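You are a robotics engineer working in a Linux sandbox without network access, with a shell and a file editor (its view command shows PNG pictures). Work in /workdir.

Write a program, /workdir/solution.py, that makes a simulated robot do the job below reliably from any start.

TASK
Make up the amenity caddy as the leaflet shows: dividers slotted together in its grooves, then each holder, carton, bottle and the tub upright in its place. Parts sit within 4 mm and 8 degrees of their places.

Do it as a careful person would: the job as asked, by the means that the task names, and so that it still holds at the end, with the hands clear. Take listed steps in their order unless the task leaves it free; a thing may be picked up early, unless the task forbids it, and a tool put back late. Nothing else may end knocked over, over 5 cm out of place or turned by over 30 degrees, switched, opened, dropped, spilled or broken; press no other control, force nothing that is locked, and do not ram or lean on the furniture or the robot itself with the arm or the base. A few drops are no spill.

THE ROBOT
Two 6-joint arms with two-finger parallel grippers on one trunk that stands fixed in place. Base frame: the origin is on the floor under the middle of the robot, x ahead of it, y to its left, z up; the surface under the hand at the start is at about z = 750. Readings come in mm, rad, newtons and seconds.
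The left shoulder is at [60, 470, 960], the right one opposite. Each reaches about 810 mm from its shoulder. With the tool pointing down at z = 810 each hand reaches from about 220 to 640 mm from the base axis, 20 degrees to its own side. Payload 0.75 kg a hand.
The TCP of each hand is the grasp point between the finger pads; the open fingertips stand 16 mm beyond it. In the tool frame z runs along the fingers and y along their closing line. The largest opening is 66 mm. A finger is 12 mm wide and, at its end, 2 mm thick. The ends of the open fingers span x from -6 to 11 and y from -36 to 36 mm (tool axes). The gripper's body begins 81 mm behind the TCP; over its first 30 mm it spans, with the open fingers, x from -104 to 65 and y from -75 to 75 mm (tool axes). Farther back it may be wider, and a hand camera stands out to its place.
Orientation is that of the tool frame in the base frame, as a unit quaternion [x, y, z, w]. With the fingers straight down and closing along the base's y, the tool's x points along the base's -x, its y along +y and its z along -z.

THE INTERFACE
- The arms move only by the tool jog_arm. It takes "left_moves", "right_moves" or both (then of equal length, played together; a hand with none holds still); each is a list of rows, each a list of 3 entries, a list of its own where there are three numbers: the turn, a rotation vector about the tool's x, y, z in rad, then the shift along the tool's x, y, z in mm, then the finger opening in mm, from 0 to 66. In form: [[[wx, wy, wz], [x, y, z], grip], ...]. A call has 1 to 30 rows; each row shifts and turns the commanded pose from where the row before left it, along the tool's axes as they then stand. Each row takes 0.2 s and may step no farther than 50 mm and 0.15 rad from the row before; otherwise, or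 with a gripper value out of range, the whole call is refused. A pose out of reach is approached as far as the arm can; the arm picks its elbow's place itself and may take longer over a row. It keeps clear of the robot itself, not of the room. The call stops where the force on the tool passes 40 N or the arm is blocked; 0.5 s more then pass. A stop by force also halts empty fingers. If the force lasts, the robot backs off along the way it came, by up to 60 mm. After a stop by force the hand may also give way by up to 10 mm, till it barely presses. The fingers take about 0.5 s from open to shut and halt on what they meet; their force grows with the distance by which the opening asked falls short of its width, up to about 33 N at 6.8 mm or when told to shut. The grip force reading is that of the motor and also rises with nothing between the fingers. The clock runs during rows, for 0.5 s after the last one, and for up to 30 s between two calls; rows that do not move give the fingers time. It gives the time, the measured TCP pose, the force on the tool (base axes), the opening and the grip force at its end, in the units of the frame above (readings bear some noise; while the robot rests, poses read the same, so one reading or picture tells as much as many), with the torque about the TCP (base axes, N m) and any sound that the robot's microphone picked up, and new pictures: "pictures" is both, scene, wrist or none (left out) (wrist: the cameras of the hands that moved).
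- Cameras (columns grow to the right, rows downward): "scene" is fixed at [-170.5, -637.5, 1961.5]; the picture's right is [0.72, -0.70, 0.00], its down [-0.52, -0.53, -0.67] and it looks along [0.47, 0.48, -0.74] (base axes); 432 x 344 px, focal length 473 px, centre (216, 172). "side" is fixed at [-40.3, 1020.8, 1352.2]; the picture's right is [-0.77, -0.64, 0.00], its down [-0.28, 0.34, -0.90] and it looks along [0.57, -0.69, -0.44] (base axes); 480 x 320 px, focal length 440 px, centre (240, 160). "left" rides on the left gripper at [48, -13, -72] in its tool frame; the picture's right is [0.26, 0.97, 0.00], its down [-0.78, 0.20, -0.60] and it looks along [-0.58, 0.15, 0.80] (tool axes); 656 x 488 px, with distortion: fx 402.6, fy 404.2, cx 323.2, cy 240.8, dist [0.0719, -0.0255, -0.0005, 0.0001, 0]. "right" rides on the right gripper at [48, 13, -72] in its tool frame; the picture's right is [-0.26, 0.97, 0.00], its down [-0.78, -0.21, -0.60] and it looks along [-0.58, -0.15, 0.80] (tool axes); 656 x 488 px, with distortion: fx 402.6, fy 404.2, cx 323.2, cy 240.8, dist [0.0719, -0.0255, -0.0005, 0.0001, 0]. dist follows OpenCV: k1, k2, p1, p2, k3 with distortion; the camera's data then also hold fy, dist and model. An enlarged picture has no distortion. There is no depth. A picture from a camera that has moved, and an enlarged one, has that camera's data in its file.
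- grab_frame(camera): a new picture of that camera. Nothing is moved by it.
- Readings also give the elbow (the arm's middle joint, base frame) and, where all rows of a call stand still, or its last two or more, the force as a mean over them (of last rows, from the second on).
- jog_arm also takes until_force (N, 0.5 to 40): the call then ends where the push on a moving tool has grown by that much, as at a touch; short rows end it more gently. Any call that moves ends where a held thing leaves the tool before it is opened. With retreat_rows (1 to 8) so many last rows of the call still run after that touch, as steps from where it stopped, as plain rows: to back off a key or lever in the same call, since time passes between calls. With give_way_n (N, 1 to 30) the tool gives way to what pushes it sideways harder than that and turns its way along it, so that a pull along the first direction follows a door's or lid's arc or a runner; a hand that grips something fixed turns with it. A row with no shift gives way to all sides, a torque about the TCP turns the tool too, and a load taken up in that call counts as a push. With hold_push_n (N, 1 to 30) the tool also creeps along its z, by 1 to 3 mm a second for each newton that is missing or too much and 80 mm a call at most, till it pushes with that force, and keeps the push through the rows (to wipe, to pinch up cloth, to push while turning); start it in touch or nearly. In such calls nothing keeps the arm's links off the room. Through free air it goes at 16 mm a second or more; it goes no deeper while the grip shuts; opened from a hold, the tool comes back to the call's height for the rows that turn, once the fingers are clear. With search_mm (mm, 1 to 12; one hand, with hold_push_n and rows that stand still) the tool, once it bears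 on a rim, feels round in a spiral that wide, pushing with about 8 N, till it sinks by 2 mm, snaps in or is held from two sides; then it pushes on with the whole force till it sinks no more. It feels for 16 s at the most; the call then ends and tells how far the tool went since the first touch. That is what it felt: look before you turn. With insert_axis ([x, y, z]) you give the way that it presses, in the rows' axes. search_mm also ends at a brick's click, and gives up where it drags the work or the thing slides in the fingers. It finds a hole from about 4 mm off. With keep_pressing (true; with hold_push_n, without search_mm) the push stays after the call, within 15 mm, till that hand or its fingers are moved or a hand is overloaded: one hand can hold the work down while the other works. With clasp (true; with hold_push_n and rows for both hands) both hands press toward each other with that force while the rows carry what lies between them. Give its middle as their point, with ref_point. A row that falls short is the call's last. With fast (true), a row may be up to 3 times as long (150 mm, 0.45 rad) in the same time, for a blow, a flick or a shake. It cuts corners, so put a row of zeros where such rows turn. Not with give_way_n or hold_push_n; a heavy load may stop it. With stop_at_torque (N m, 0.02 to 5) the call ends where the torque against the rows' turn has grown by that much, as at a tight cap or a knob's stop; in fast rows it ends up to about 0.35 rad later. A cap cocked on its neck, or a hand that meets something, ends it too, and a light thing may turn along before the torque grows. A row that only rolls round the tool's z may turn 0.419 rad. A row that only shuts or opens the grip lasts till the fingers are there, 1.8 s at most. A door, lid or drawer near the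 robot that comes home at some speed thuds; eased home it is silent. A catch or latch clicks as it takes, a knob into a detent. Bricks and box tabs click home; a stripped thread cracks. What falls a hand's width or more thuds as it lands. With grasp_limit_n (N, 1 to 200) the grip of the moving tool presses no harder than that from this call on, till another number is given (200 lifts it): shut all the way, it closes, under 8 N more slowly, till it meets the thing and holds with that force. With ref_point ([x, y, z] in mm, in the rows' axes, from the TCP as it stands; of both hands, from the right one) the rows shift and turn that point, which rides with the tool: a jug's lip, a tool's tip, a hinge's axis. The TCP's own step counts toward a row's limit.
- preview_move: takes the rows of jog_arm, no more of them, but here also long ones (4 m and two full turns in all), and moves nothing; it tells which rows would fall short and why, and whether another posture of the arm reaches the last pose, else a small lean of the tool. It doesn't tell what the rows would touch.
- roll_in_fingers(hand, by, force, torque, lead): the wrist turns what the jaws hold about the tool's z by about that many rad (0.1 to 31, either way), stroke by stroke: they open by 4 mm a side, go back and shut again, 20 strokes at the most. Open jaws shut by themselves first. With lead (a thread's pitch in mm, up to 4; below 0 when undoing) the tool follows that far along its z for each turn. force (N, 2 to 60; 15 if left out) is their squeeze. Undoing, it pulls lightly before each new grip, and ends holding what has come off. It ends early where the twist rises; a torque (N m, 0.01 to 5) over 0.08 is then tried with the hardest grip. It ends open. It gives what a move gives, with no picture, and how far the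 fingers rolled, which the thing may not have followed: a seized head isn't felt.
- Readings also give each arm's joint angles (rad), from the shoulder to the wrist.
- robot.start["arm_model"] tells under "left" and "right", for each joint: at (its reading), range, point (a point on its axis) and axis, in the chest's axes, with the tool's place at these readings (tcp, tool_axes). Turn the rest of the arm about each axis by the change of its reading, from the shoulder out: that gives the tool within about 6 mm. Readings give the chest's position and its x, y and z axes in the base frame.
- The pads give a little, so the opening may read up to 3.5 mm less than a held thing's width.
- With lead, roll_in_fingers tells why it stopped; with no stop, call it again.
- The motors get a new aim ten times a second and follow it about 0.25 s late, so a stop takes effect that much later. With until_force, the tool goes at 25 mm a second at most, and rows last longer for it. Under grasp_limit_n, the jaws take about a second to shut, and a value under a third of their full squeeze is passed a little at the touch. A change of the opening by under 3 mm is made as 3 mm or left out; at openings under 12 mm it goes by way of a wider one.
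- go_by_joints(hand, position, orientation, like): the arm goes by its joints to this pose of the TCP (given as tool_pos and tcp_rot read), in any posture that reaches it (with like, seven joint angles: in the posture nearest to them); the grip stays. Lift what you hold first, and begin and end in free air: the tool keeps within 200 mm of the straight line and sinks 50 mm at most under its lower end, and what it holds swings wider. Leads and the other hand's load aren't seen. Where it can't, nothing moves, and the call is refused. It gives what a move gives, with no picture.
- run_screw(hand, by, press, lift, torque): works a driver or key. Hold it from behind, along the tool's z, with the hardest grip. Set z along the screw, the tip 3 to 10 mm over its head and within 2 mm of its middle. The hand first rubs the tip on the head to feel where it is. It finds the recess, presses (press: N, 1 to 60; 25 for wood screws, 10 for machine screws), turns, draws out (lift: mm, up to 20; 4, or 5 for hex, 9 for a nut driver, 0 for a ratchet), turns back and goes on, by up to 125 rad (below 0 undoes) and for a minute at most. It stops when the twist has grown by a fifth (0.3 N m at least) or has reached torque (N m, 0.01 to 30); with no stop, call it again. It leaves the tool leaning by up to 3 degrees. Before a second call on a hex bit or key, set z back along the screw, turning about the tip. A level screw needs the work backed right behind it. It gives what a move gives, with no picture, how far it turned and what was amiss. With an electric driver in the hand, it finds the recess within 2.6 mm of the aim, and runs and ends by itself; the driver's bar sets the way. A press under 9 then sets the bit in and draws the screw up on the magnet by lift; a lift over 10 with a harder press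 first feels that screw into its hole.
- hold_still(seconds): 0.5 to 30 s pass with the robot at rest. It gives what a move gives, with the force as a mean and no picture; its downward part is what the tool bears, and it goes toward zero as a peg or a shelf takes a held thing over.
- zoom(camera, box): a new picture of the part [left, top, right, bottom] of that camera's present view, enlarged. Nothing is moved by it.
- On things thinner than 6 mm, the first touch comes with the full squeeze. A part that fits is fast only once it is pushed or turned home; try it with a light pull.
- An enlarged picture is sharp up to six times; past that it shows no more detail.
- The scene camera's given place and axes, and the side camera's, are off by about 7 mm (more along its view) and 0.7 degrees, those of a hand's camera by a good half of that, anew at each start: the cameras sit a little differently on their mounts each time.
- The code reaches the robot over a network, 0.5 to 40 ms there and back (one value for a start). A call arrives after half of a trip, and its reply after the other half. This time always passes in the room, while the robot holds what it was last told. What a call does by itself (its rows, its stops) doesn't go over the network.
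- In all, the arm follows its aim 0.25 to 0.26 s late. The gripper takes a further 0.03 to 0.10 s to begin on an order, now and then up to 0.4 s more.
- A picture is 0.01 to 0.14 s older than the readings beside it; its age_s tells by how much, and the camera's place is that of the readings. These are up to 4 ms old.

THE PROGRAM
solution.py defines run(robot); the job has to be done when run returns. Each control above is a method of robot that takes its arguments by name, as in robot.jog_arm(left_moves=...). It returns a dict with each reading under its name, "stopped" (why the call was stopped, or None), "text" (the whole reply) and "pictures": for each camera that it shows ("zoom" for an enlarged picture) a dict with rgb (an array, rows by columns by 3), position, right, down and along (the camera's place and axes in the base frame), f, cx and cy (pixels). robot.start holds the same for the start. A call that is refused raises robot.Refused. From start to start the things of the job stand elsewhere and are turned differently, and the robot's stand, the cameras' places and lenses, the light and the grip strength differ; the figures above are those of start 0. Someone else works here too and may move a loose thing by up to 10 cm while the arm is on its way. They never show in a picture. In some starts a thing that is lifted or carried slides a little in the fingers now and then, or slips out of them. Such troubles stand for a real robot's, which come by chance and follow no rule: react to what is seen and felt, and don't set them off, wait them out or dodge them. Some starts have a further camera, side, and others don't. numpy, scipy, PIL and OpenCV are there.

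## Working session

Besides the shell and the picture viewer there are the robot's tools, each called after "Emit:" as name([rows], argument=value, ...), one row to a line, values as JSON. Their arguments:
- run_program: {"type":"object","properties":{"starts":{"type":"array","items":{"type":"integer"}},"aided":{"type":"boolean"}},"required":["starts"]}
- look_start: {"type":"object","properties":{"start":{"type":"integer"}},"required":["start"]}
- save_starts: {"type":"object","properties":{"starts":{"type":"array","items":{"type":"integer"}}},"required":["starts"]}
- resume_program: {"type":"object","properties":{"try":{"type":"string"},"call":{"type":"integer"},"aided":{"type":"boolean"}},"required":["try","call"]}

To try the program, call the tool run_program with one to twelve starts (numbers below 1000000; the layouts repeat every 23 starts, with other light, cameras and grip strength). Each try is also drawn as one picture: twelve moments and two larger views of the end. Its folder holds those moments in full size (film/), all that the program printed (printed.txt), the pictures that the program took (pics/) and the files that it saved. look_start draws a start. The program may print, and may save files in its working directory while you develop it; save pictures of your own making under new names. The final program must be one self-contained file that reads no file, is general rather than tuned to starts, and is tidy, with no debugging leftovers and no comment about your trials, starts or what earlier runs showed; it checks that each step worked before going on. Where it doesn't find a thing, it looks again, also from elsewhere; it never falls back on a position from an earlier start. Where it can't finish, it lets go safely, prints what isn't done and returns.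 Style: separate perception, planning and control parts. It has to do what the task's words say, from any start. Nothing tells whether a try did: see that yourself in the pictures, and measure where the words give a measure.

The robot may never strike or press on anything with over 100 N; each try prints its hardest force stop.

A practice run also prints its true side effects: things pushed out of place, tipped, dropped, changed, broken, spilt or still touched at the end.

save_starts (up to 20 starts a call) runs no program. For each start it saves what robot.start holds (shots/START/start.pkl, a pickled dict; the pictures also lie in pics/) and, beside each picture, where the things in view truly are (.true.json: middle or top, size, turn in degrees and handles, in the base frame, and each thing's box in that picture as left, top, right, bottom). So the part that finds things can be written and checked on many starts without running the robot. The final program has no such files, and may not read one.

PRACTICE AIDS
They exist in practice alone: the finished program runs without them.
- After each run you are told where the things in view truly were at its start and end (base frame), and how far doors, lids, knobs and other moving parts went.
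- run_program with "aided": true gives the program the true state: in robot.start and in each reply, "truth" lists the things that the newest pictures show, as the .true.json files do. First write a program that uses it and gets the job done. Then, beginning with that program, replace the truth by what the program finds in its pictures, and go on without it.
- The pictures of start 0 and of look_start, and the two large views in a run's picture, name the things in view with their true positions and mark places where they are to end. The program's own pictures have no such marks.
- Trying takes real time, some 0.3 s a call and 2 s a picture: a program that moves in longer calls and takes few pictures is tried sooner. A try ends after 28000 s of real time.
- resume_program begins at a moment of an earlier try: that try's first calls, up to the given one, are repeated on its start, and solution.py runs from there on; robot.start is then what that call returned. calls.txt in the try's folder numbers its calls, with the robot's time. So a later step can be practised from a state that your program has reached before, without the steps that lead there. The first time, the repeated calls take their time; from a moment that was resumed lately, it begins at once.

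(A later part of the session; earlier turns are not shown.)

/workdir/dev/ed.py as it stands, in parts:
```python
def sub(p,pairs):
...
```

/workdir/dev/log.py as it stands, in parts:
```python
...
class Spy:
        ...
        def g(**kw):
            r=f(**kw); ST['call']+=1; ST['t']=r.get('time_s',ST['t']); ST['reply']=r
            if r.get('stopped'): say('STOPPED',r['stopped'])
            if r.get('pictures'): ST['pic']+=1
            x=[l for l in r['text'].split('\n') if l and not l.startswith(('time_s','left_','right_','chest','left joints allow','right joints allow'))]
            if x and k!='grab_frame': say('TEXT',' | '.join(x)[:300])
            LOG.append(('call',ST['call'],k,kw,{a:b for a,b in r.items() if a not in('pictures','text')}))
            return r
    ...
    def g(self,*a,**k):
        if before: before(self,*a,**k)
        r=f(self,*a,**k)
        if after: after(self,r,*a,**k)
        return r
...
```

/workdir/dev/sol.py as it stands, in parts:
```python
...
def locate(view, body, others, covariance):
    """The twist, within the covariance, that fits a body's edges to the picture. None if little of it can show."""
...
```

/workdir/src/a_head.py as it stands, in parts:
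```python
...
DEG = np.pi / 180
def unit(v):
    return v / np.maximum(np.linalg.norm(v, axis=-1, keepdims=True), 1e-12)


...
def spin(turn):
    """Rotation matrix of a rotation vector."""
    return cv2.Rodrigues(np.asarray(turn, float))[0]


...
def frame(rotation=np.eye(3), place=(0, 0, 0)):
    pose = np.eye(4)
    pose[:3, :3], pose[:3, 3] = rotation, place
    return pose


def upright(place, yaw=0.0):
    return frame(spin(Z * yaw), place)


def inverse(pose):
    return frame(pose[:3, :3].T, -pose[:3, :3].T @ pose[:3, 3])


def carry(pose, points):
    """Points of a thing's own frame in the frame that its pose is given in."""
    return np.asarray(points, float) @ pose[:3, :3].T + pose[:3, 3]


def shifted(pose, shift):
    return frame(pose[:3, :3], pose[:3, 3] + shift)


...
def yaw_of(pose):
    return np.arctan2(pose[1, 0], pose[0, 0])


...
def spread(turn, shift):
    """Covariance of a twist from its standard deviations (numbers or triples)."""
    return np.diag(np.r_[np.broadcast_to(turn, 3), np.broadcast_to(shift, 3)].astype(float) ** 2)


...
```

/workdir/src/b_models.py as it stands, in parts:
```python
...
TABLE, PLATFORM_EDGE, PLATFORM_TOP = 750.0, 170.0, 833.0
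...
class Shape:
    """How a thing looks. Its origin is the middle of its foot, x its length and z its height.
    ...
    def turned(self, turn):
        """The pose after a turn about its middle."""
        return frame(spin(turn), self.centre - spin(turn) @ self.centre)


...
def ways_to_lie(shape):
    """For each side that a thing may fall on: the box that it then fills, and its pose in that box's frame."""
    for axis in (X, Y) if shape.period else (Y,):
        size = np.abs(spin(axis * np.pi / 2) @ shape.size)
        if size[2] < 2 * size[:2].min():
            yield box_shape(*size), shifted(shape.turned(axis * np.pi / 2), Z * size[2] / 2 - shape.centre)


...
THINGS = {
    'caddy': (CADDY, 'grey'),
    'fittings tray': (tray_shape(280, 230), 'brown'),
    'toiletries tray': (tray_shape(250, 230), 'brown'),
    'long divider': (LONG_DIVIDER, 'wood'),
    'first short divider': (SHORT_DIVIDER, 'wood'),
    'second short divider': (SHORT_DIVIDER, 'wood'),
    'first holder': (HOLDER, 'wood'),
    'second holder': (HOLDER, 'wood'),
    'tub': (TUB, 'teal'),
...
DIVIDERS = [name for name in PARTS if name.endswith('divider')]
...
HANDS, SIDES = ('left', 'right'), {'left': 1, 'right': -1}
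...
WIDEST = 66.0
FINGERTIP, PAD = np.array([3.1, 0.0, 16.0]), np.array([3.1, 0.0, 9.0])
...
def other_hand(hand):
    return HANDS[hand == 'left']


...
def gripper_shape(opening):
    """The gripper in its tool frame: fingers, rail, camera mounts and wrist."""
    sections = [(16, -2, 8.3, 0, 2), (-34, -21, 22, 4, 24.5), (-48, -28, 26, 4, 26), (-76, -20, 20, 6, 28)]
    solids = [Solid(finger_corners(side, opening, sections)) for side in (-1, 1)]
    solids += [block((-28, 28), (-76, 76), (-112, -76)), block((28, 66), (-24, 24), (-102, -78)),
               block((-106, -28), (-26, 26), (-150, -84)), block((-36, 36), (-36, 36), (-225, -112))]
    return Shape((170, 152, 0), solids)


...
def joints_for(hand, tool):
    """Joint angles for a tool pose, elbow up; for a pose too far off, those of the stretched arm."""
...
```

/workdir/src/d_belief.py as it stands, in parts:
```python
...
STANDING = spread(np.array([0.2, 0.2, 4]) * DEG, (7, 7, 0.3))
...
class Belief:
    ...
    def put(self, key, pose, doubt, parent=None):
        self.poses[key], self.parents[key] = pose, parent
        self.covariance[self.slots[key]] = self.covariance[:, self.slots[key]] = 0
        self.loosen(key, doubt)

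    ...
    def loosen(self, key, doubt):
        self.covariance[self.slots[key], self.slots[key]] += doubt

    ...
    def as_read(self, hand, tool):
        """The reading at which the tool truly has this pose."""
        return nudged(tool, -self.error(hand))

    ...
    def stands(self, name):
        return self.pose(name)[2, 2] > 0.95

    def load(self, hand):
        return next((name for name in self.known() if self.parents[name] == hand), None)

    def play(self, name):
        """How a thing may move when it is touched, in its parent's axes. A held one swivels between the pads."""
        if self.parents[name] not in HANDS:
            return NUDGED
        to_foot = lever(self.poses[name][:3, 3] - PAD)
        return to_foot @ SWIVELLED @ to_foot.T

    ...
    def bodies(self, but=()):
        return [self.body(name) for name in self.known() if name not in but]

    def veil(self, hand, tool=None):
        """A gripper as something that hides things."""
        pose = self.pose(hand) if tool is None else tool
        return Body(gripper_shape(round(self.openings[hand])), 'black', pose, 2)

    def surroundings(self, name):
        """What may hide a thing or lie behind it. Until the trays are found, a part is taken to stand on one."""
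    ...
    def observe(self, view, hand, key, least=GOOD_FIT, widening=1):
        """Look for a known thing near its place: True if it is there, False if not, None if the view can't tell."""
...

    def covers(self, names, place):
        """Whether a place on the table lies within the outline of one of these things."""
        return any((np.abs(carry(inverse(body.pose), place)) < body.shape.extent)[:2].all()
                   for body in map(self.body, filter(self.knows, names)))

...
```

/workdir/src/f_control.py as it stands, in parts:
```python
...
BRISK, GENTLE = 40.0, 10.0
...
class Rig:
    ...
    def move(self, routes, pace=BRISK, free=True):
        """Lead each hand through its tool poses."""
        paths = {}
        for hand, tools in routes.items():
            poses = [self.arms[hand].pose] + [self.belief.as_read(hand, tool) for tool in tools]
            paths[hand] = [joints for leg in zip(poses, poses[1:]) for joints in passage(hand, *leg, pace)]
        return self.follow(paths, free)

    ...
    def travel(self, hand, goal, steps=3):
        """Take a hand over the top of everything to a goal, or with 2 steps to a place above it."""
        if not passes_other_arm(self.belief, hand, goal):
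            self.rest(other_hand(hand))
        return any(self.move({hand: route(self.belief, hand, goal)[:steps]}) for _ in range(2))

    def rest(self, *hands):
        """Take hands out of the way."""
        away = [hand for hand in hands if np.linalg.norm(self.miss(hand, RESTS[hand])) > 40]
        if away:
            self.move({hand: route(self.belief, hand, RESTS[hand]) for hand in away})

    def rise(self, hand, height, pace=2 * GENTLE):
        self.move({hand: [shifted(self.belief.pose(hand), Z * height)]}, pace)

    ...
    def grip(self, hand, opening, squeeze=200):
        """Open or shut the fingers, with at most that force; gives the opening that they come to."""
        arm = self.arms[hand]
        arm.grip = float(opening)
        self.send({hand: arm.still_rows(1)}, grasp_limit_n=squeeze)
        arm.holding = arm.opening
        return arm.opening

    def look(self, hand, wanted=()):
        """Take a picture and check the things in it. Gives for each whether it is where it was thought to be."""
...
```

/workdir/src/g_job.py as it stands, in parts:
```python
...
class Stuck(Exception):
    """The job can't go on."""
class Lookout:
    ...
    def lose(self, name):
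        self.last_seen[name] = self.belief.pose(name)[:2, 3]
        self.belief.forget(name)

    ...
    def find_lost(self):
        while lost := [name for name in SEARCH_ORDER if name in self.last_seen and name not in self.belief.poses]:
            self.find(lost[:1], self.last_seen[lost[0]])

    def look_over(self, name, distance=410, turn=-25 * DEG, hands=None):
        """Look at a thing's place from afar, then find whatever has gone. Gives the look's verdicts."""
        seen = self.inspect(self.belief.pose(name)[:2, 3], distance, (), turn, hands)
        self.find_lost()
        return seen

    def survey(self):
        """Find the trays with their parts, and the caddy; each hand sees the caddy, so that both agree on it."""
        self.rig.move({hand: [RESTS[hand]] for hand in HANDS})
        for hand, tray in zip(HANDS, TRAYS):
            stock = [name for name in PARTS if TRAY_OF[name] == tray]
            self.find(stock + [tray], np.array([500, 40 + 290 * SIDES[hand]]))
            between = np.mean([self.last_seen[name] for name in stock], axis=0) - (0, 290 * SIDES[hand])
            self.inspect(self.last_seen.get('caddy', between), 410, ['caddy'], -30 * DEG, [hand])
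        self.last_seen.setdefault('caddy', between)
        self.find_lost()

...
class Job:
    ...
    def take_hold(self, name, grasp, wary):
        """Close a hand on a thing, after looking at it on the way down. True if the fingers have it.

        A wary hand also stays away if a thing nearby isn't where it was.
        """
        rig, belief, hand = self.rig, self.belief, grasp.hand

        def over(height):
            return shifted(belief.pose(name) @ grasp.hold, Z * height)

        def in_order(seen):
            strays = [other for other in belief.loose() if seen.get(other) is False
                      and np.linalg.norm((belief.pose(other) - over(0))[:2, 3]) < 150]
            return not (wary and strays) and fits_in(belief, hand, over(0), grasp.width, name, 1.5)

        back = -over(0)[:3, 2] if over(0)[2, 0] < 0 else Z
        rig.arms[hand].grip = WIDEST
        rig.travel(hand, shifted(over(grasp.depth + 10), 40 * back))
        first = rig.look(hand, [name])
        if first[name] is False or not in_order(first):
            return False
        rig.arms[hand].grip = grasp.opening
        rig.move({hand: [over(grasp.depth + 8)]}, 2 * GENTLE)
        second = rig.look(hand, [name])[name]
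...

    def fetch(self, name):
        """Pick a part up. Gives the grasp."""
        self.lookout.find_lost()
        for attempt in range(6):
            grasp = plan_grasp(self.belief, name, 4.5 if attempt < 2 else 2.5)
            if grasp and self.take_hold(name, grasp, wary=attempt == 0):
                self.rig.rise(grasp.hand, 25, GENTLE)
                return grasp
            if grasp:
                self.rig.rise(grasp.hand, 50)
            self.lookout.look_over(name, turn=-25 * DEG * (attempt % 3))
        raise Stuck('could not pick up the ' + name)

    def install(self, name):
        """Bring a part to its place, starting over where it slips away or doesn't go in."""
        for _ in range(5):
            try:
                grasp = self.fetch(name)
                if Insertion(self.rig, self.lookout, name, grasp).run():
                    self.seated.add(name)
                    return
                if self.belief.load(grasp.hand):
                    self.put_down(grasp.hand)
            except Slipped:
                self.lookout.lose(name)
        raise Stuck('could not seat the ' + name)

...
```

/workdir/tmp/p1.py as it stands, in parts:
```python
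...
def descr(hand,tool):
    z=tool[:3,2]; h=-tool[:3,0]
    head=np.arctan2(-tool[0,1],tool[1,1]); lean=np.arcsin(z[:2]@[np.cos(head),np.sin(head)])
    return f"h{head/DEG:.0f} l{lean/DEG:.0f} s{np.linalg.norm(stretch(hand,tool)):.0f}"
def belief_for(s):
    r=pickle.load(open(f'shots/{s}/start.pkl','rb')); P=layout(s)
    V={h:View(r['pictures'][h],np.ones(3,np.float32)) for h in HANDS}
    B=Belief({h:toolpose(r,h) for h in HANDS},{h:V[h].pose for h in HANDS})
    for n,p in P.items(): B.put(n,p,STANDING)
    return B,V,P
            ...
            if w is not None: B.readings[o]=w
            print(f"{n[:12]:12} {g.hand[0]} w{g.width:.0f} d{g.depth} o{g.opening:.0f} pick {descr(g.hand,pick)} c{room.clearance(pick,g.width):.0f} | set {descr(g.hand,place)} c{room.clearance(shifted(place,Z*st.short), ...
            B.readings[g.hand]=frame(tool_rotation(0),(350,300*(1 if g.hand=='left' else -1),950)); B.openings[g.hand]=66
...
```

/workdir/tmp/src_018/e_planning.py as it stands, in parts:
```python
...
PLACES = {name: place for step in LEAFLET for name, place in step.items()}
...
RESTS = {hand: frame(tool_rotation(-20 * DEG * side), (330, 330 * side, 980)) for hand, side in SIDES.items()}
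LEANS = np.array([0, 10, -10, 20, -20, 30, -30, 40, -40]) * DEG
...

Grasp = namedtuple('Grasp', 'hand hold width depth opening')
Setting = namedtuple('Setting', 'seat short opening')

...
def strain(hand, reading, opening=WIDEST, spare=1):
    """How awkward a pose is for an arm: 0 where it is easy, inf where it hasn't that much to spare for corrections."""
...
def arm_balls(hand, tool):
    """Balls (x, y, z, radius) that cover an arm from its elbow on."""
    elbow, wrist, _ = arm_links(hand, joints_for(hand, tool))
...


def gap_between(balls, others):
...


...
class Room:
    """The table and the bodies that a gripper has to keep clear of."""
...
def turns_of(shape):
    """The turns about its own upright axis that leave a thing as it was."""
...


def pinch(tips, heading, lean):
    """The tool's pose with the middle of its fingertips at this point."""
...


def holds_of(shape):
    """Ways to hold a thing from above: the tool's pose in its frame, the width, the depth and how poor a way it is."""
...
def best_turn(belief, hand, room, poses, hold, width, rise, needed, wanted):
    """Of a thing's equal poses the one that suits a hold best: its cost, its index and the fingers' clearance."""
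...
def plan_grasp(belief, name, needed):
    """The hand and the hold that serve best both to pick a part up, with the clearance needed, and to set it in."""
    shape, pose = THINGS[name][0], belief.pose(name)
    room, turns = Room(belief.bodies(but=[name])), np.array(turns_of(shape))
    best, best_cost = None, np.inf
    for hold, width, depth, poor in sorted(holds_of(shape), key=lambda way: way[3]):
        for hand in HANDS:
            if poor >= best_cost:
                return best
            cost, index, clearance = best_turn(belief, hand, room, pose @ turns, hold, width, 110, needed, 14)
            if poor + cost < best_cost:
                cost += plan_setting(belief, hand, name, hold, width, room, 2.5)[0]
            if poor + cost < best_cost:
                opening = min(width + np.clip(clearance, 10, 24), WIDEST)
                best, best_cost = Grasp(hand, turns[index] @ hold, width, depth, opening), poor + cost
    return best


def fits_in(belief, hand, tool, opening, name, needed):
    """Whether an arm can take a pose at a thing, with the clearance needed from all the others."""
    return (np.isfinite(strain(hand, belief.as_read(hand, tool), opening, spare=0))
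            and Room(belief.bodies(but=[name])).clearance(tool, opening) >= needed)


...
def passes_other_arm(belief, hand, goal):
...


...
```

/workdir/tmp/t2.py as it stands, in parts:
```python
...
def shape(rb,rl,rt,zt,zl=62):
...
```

```bash
cd /workdir && python3 - <<'E'
import sys; sys.path.insert(0,'dev')
from ed import sub
sub('b_models.py',[('''    return Shape((170, 152, 0), solids)''','''    lines = [pair for solid in solids for pair in itertools.combinations(solid.corners, 2)]
    return Shape((170, 152, 0), solids, lines)''')])
sub('d_belief.py',[('''    def covers(''','''    def retilt(self, looks, name):
        """One picture shows a toppled plate alike at two tilts. Take the one that suits all these looks.

        A look is a view and the thing's surroundings in it.
        """
        body, doubt = self.body(name), spread(2 * DEG, 4)

        def support(pose):
            sightings = [locate(view, body._replace(pose=pose), others, doubt) for view, others in looks]
            return sum(sighting.quality for sighting in sightings if sighting)

        tilts = [body.pose @ body.shape.turned(X * angle) for angle in np.arange(-72, 73, 8) * DEG]
        self.put(name, max(tilts, key=support), 4 * doubt)

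    def covers(''')])
sub('e_planning.py',[
("Grasp = namedtuple('Grasp', 'hand hold width depth opening')\n","# margin is the clearance that the fingers need; below zero they may rest on what the thing lies on.\nGrasp = namedtuple('Grasp', 'hand hold width depth opening margin', defaults=[1.5])\n"),
('''    room, turns = Room(belief.bodies(but=[name])), np.array(turns_of(shape))
    best, best_cost = None, np.inf
    for hold, width, depth, poor in sorted(holds_of(shape), key=lambda way: way[3]):
        for hand in HANDS:
            if poor >= best_cost:
                return best
            cost, index, clearance = best_turn(belief, hand, room, pose @ turns, hold, width, 110, needed, 14)
''','''    room, turns = Room(belief.bodies(but=[name])), np.array(turns_of(shape))
    around = Room(belief.bodies(but=[name]) + [belief.veil(hand) for hand in HANDS if belief.load(hand)])
    best, best_cost = None, np.inf
    for hold, width, depth, poor in sorted(holds_of(shape), key=lambda way: way[3]):
        for hand in itertools.filterfalse(belief.load, HANDS):
            if poor >= best_cost:
                return best
            cost, index, clearance = best_turn(belief, hand, around, pose @ turns, hold, width, 110, needed, 14)
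'''),
('''def fits_in(''','''def side_holds_of(shape, pose):
    """Ways to hold a toppled thing by its upper side, clear of where another hand takes it: as in holds_of."""
    up = pose[2, :3] * (1, 1, 0)
    up = unit(up * (np.abs(up) == np.abs(up).max()) if shape.period else up)
    across = np.cross(Z, up)
    thickness, breadth = np.linalg.norm(shape.size * (up, across), axis=1)
    if breadth < WIDEST - 10:
        closing, width, offsets = across, breadth, np.array([0.25, 0.35]) * shape.size[2]
    else:
        closing, width, offsets = Z, shape.size[2], np.array([0.25, -0.25, 0.37, -0.37]) * breadth
    lying, depth = frame(np.c_[np.cross(closing, up), closing, up], shape.centre), min(thickness + 0.5, 21)
    for offset, heading, lean in itertools.product(offsets, (0, np.pi), LEANS[:3 if depth < 8 else 7]):
        yield lying @ pinch(X * offset + Z * (thickness / 2 - depth), heading, lean), width, depth, (lean / 0.3) ** 2


def plan_meeting(belief, hand, name, hold):
    """The tool's pose in which a hand holds a toppled part out, nearly upright, for the other; and its cost."""
    taker, top = other_hand(hand), Z * THINGS[name][0].size[2]
    side_behind = spin(Z * -np.arctan2(hold[1, 2], hold[0, 2]))
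    best, best_cost = None, np.inf
    for heading, tilt, x, y in itertools.product((30, 50, 70, 90), (25, 35, 45), (330, 390), (0, 80)):
        rotation = spin(-Z * SIDES[hand] * heading * DEG) @ spin(Y * tilt * DEG) @ side_behind
        place = frame(rotation, (x, y * SIDES[hand], TABLE + 180))
        cost = strain(hand, place @ hold, spare=2) + tilt / 30 + min(
            strain(taker, place @ pinch(top, turn, 0), spare=2) for turn in (0, np.pi))
        if cost < best_cost:
            best, best_cost = place @ hold, cost
    return best, best_cost


def plan_lift(belief, name, tried):
    """A grasp that lifts a toppled part so that it can be handed over, rather not where one was tried. Or None."""
    pose, room = belief.pose(name), Room(belief.bodies(but=[name]))
    best, best_cost = None, np.inf
    for (hold, width, depth, poor), hand in itertools.product(side_holds_of(THINGS[name][0], pose), HANDS):
        opening = min(width + 14, WIDEST)
        clearance = room.clearance(shifted(pose @ hold, 6 * Z), opening)
        cost = (poor + max(8 - clearance, 0) + 10 * sum(np.linalg.norm((hold - old.hold)[:3, 3]) < 8 for old in tried)
                + max(strain(hand, belief.as_read(hand, shifted(pose @ hold, Z * z))) for z in (0, 80)))
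        if cost < best_cost and clearance > -1:
            cost += plan_meeting(belief, hand, name, hold)[1]
            if cost < best_cost:
                best, best_cost = Grasp(hand, hold, width, depth, opening, -6), cost
    return best


def fits_in(''')])
sub('f_control.py',[("        if not passes_other_arm(self.belief, hand, goal):\n","        if not self.belief.load(other_hand(hand)) and not passes_other_arm(self.belief, hand, goal):\n")])
sub('g_job.py',[
('''    def survey(self):''','''    def study(self, name):
        """Look at a toppled part from several sides, which tells its top from its foot and how it leans."""
        hand, looks = HANDS[self.last_seen[name][1] < 0], []
        for turn in np.array([-90, 40, -20]) * DEG:
            self.look_over(name, 300, turn, [hand])
            looks.append((self.rig.views[hand], self.belief.surroundings(name)))
        if name in DIVIDERS:
            self.belief.retilt(looks, name)
            self.belief.observe(self.rig.views[hand], hand, name)

    def survey(self):'''),
('''        def over(height):
            return shifted(belief.pose(name) @ grasp.hold, Z * height)
''','''        closing = (belief.pose(name) @ grasp.hold)[:3, 1]
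        up = unit(Z - closing[2] * closing)

        def over(height):
            return shifted(belief.pose(name) @ grasp.hold, up * height)
'''),
("        rig, belief, hand = self.rig, self.belief, grasp.hand\n\n        closing","        rig, belief, hand = self.rig, self.belief, grasp.hand\n        closing"),
("grasp.width, name, 1.5)","grasp.width, name, grasp.margin)"),
("if over(0)[2, 0] < 0 else Z","if over(0)[2, 0] < 0 else up"),
(("    def fetch(","    def install("),'''    def hand_over(self, name, lift):
        """Have the other hand take a lifted part by its top. Gives its grasp, or lays the part back and gives None."""
        rig, belief, giver = self.rig, self.belief, lift.hand
        start = belief.pose(giver)
        rig.rest(other_hand(giver))
        rig.travel(giver, plan_meeting(belief, giver, name, lift.hold)[0])
        for _ in range(3):
            belief.loosen(name, belief.play(name))
            rig.look(giver, [name])
            grasp = plan_grasp(belief, name, 3)
            if grasp and self.take_hold(name, grasp, wary=False):
                rig.grip(giver, lift.opening)
                rig.move({giver: [belief.pose(giver) @ frame(place=-100 * Z)]}, 2 * GENTLE)
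                rig.rest(giver)
                return grasp
            rig.rise(other_hand(giver), 60)
        rig.rest(other_hand(giver))
        rig.travel(giver, start)
        rig.move({giver: [shifted(start, -22 * Z)]}, GENTLE, free=False)
        self.lookout.lose(name)
        rig.grip(giver, lift.opening)
        return None

    def fetch(self, name):
        """Pick a part up by its top; a toppled one may have to be lifted by its side first. Gives the grasp."""
        belief, lifts = self.belief, []
        for attempt in range(7):
            self.lookout.find_lost()
            if not belief.stands(name):
                self.lookout.study(name)
            grasp = plan_grasp(belief, name, 4.5 if attempt < 2 else 2.5)
            if not grasp and not belief.stands(name) and (grasp := plan_lift(belief, name, lifts)):
                lifts.append(grasp)
            if grasp and self.take_hold(name, grasp, wary=attempt == 0):
                self.rig.rise(grasp.hand, 25, GENTLE)
                if grasp := self.hand_over(name, grasp) if lifts and grasp is lifts[-1] else grasp:
                    return grasp
                continue
            if grasp:
                self.rig.rise(grasp.hand, 50)
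            self.lookout.look_over(name, turn=-25 * DEG * (attempt % 3))
        raise Stuck('could not pick up the ' + name)

''')])
E
./build.sh; cat > tmp/p6.py <<'E'
import sys; sys.path.insert(0,'dev'); sys.path.insert(0,'tmp')
from p1 import *
rng=np.random.default_rng(0)
for s in (0,19,9):
  for n in ('long divider','first short divider','second holder','lotion'):
    for k in range(3):
        B,V,P=belief_for(s)
        B.poses['caddy']=upright((300,0,TABLE),-90*DEG)
        for m in PLACES:
            if m==n: break
            B.put(m,PLACES[m][1],STANDING,PLACES[m][0])
        sh=THINGS[n][0]; box,ly=list(ways_to_lie(sh))[0]
        yaw=yaw_of(P[n])+rng.choice([0,np.pi])+rng.normal()*8*DEG if n in DIVIDERS else rng.uniform(0,6.28)
        B.put(n,upright(P[n][:3,3]+(-15*(n in DIVIDERS),0,0),yaw)@ly,STANDING)
        for h in HANDS: B.readings[h]=RESTS[h]
        t=time.time(); g=plan_grasp(B,n,4.5); t1=time.time()-t
        out=f"{s} {n[:10]:10} z{B.pose(n)[:2,2].round(1)} direct {g and g.hand[0]+descr(g.hand,B.pose(n)@g.hold)} {t1:.1f}s"
        t=time.time(); l=plan_lift(B,n,[]); t1=time.time()-t
        if l:
            tool,c=plan_meeting(B,l.hand,n,l.hold)
            out+=f" | lift {l.hand[0]} {carry(l.hold,FINGERTIP).round()} {descr(l.hand,B.pose(n)@l.hold)} {t1:.1f}s meet {c:.1f} {joints_for(l.hand,tool)[3:].round(1)}"
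            B.readings[l.hand]=tool; B.openings[l.hand]=l.width; B.put(n,inverse(l.hold),STANDING,l.hand)
            t=time.time(); g=plan_grasp(B,n,3); t1=time.time()-t
            out+=f" tilt {np.degrees(np.arccos(B.pose(n)[2,2])):.0f} take "+(f"{carry(g.hold,FINGERTIP).round()} l{np.degrees(np.arccos(-g.hold[2,2])):.0f} c{Room([B.veil(l.hand)]).clearance(B.pose(n)@g.hold,g.opening):.0f} {joints_for(g.hand,B.pose(n)@g.hold)[3:].round(1)} gap{gap_between(arm_balls(l.hand,tool)[7:],arm_balls(g.hand,B.pose(n)@g.hold)[7:]):.0f}" if g else 'NONE')+f" {t1:.1f}s"
        else: out+=' | NO LIFT'
        print(out)
E
OMP_NUM_THREADS=1 python3 tmp/p6.py
```

```text
0 long divid z[ 1. -0.] direct None 0.0s | lift l [88. -2. 17.] h89 l0 s399 0.3s meet 0.8 [-1.5  0.8  0.3] tilt 25 take [ 0.  0. 18.] l0 c30 [ 0.3  1.  -2.3] gap152 0.1s
0 long divid z[1.  0.1] direct None 0.0s | lift l [60. -2. 17.] h95 l10 s415 0.1s meet 0.9 [-1.4  0.8  0.3] tilt 25 take [ 0.  0. 18.] l0 c15 [ 0.3  1.1 -2.2] gap135 0.2s
0 long divid z[-1.   0.1] direct None 0.1s | lift l [-60.  -2.  17.] h-94 l0 s410 0.2s meet 1.2 [-1.3  0.6  0.1] tilt 35 take [ 0.  0. 18.] l0 c17 [ 0.5  0.9 -2.6] gap140 0.1s
0 first shor z[-1.  -0.1] direct None 0.2s | lift l [-38.  -2.  17.] h-87 l0 s389 0.3s meet 1.2 [-1.2  0.6  0.1] tilt 35 take [18.  0. 18.] l10 c11 [0.4 0.7 0.6] gap134 0.4s
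0 first shor z[1.  0.1] direct None 0.1s | lift l [38. -2. 17.] h98 l0 s383 0.3s meet 0.9 [-1.4  0.8  0.3] tilt 25 take [-30.   0.  22.] l10 c29 [0.1 0.9 0.9] gap154 0.4s
0 first shor z[ 1.  -0.1] direct None 0.1s | lift l [-38.  -2.  17.] h84 l0 s430 0.3s meet 1.2 [-1.2  0.6  0.1] tilt 35 take [18.  0. 18.] l10 c11 [0.4 0.7 0.6] gap134 0.5s
0 second hol z[-0.4 -0.9] direct None 0.0s | lift l [20.  6. 24.] h-24 l0 s522 0.3s meet 1.0 [-1.5  0.8  0.3] tilt 25 take [-10.   0.  36.] l20 c8 [-0.1  0.8  1.1] gap156 0.1s
0 second hol z[-0.9 -0.4] direct None 0.0s | lift l [20.  6. 24.] h-66 l0 s513 0.5s meet 1.0 [-1.5  0.8  0.3] tilt 25 take [-10.   0.  36.] l20 c8 [-0.1  0.8  1.1] gap156 0.1s
0 second hol z[ 0. -1.] direct None 0.0s | lift l [20.  6. 24.] h1 l0 s521 0.3s meet 1.0 [-1.5  0.8  0.3] tilt 25 take [-10.   0.  36.] l20 c8 [-0.1  0.8  1.1] gap156 0.2s
0 lotion     z[ 0.6 -0.8] direct None 0.1s | lift r [ 6.  0. 14.] h129 l-0 s528 0.4s meet 1.2 [1.4 0.7 1.2] tilt 35 take [ 0.  0. 63.] l20 c30 [-1.1  0.6  1.4] gap199 0.2s
0 lotion     z[1.  0.2] direct None 0.1s | lift r [ 6.  0. 14.] h12 l0 s507 0.2s meet 1.2 [ 1.2  0.7 -1.6] tilt 35 take [ 0.  0. 63.] l20 c30 [-1.1  0.7  1.3] gap194 0.3s
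0 lotion     z[-0.1 -1. ] direct rh83 l60 s477 0.2s | lift r [ 6.  0. 24.] h83 l10 s531 0.2s meet 0.8 [1.3 0.6 1.5] tilt 25 take [ 0.  0. 63.] l20 c23 [-0.7  0.6  0.9] gap171 0.2s
19 long divid z[ 1.  -0.1] direct None 0.0s | lift l [88. -2. 17.] h86 l-10 s458 0.1s meet 0.8 [-1.5  0.8  0.4] tilt 25 take [ 0.  0. 18.] l0 c30 [ 0.3  1.  -2.5] gap162 0.1s
19 long divid z[-1.  0.] direct None 0.0s | lift l [-88.  -2.  17.] h87 l-10 s454 0.1s meet 1.8 [0.7 0.5 0.6] tilt 45 take [ 0.  0. 18.] l0 c30 [0.8 1.4 0. ] gap162 0.1s
19 long divid z[-1.  -0.1] direct None 0.0s | NO LIFT
19 first shor z[-1.  0.] direct None 0.1s | lift l [38. -2. 17.] h-91 l0 s401 0.4s meet 0.9 [-1.4  0.8  0.3] tilt 25 take [-30.   0.  22.] l10 c29 [0.1 0.9 0.9] gap154 0.4s
19 first shor z[-1.   0.1] direct None 0.1s | lift l [38. -2. 17.] h-95 l0 s398 0.4s meet 0.9 [-1.4  0.8  0.3] tilt 25 take [-30.   0.  22.] l10 c29 [0.1 0.9 0.9] gap154 0.4s
19 first shor z[-1. -0.] direct None 0.1s | lift l [-38.  -2.  17.] h-87 l0 s381 0.3s meet 1.2 [-1.2  0.6  0.1] tilt 35 take [18.  0. 18.] l10 c11 [0.4 0.7 0.6] gap134 0.5s
19 second hol z[-0.7  0.7] direct None 0.0s | lift l [30.  6. 24.] h-139 l0 s496 0.4s meet 1.0 [-1.4  0.8  0.3] tilt 25 take [-10.   0.  36.] l10 c10 [0.2 0.9 0.9] gap156 0.2s
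19 second hol z[0.7 0.7] direct None 0.0s | lift l [30.  6. 24.] h138 l-0 s498 0.6s meet 1.0 [-1.4  0.8  0.3] tilt 25 take [-10.   0.  36.] l10 c10 [0.2 0.9 0.9] gap156 0.2s
19 second hol z[-0. -1.] direct None 0.0s | lift l [-20.   6.  24.] h-1 l0 s504 0.3s meet 1.2 [-1.3  0.7  0.3] tilt 35 take NONE 0.1s
19 lotion     z[ 1.  -0.1] direct None 0.2s | lift r [ 6.  0. 14.] h-7 l10 s535 0.3s meet 1.5 [ 1.2  0.7 -1.6] tilt 45 take [ 0.  0. 63.] l20 c29 [-0.2  0.6 -1.3] gap170 0.2s
19 lotion     z[-0.4 -0.9] direct rh67 l50 s444 0.1s | lift r [ 6.  0. 24.] h67 l20 s543 0.2s meet 0.9 [0.8 0.7 1.9] tilt 25 take [ 0.  0. 63.] l20 c16 [-0.7  0.6  0.9] gap149 0.2s
19 lotion     z[-0.6 -0.8] direct rh54 l50 s440 0.2s | lift r [ 6.  0. 24.] h54 l20 s539 0.1s meet 0.9 [0.8 0.7 1.9] tilt 25 take [ 0.  0. 63.] l20 c16 [-0.7  0.6  0.9] gap149 0.2s
9 long divid z[ 1. -0.] direct None 0.0s | lift l [88. -2. 17.] h87 l0 s416 0.3s meet 0.8 [-1.5  0.8  0.3] tilt 25 take [ 0.  0. 18.] l0 c30 [ 0.3  1.  -2.3] gap152 0.1s
9 long divid z[ 1. -0.] direct None 0.0s | lift l [88. -2. 17.] h88 l0 s416 0.3s meet 0.8 [-1.5  0.8  0.3] tilt 25 take [ 0.  0. 18.] l0 c30 [ 0.3  1.  -2.3] gap152 0.1s
9 long divid z[1. 0.] direct None 0.0s | lift l [-88.  -2.  17.] h-89 l-0 s505 0.3s meet 1.8 [0.7 0.5 0.6] tilt 45 take [ 0.  0. 18.] l0 c30 [ 0.8  1.4 -0.2] gap152 0.1s
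9 first shor z[1. 0.] direct None 0.1s | lift l [38. -2. 17.] h92 l0 s415 0.4s meet 0.9 [-1.4  0.8  0.3] tilt 25 take [-30.   0.  22.] l10 c29 [0.1 0.9 0.9] gap154 0.4s
9 first shor z[-1.  0.] direct None 0.2s | lift l [26. -2. 17.] h-92 l0 s462 0.3s meet 0.9 [-1.5  0.8  0.3] tilt 25 take [-30.   0.  22.] l10 c24 [0.1 0.9 0.9] gap150 0.4s
9 first shor z[-1.  -0.1] direct None 0.1s | lift l [-38.  -2.  17.] h-85 l0 s417 0.2s meet 1.2 [-1.2  0.6  0.1] tilt 35 take [18.  0. 18.] l10 c11 [0.4 0.7 0.6] gap134 0.5s
9 second hol z[0.8 0.6] direct None 0.0s | lift l [30.  6. 24.] h129 l-0 s486 0.6s meet 1.0 [-1.4  0.8  0.3] tilt 25 take [-10.   0.  36.] l10 c10 [0.2 0.9 0.9] gap156 0.2s
9 second hol z[-0.4  0.9] direct None 0.0s | lift l [30.  6. 24.] h-154 l0 s491 0.6s meet 1.0 [-1.4  0.8  0.3] tilt 25 take [-10.   0.  36.] l10 c10 [0.2 0.9 0.9] gap156 0.1s
9 second hol z[0.9 0.4] direct None 0.0s | lift l [30.  6. 24.] h116 l-0 s491 0.6s meet 1.0 [-1.4  0.8  0.3] tilt 25 take [-10.   0.  36.] l10 c10 [0.2 0.9 0.9] gap156 0.2s
9 lotion     z[-0.8 -0.6] direct None 0.2s | lift r [ 6.  0. 24.] h34 l10 s509 0.1s meet 0.8 [1.3 0.6 1.5] tilt 25 take [ 0.  0. 63.] l20 c23 [-0.7  0.6  0.9] gap171 0.2s
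9 lotion     z[-0.5  0.9] direct rh-58 l50 s510 0.2s | lift r [ 6.  0. 24.] h122 l-10 s516 0.3s meet 0.8 [ 1.2  0.6 -1.6] tilt 25 take [ 0.  0. 63.] l20 c19 [-0.7  0.6  0.9] gap167 0.3s
9 lotion     z[-0.8  0.6] direct rh-39 l50 s450 0.3s | lift r [ 6.  0. 24.] h-39 l10 s514 0.2s meet 0.8 [1.3 0.6 1.5] tilt 25 take [ 0.  0. 63.] l20 c23 [-0.7  0.6  0.9] gap171 0.2s
```

```bash
cd /workdir && ls && wc -l src/* && cat build.sh && diff -rq src tmp/src_018
```

```text
build.sh
dev
pics
runs
shots
solution.py
src
start0
tmp
   157 src/a_head.py
   233 src/b_models.py
   360 src/c_vision.py
   281 src/d_belief.py
   424 src/e_planning.py
   190 src/f_control.py
   463 src/g_job.py
  2108 total
#!/bin/bash
# no args: only dev/sol.py ; "final": solution.py = sol ; files: solution.py = sol + files
cd /workdir; cat src/[a-z]_*.py > dev/sol.py
if [ "$1" = final ]; then cp dev/sol.py solution.py; elif [ -n "$1" ]; then cat dev/sol.py "$@" > solution.py; fi
Files src/a_head.py and tmp/src_018/a_head.py differ
Files src/b_models.py and tmp/src_018/b_models.py differ
Files src/d_belief.py and tmp/src_018/d_belief.py differ
Files src/e_planning.py and tmp/src_018/e_planning.py differ
Files src/f_control.py and tmp/src_018/f_control.py differ
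Files src/g_job.py and tmp/src_018/g_job.py differ
```

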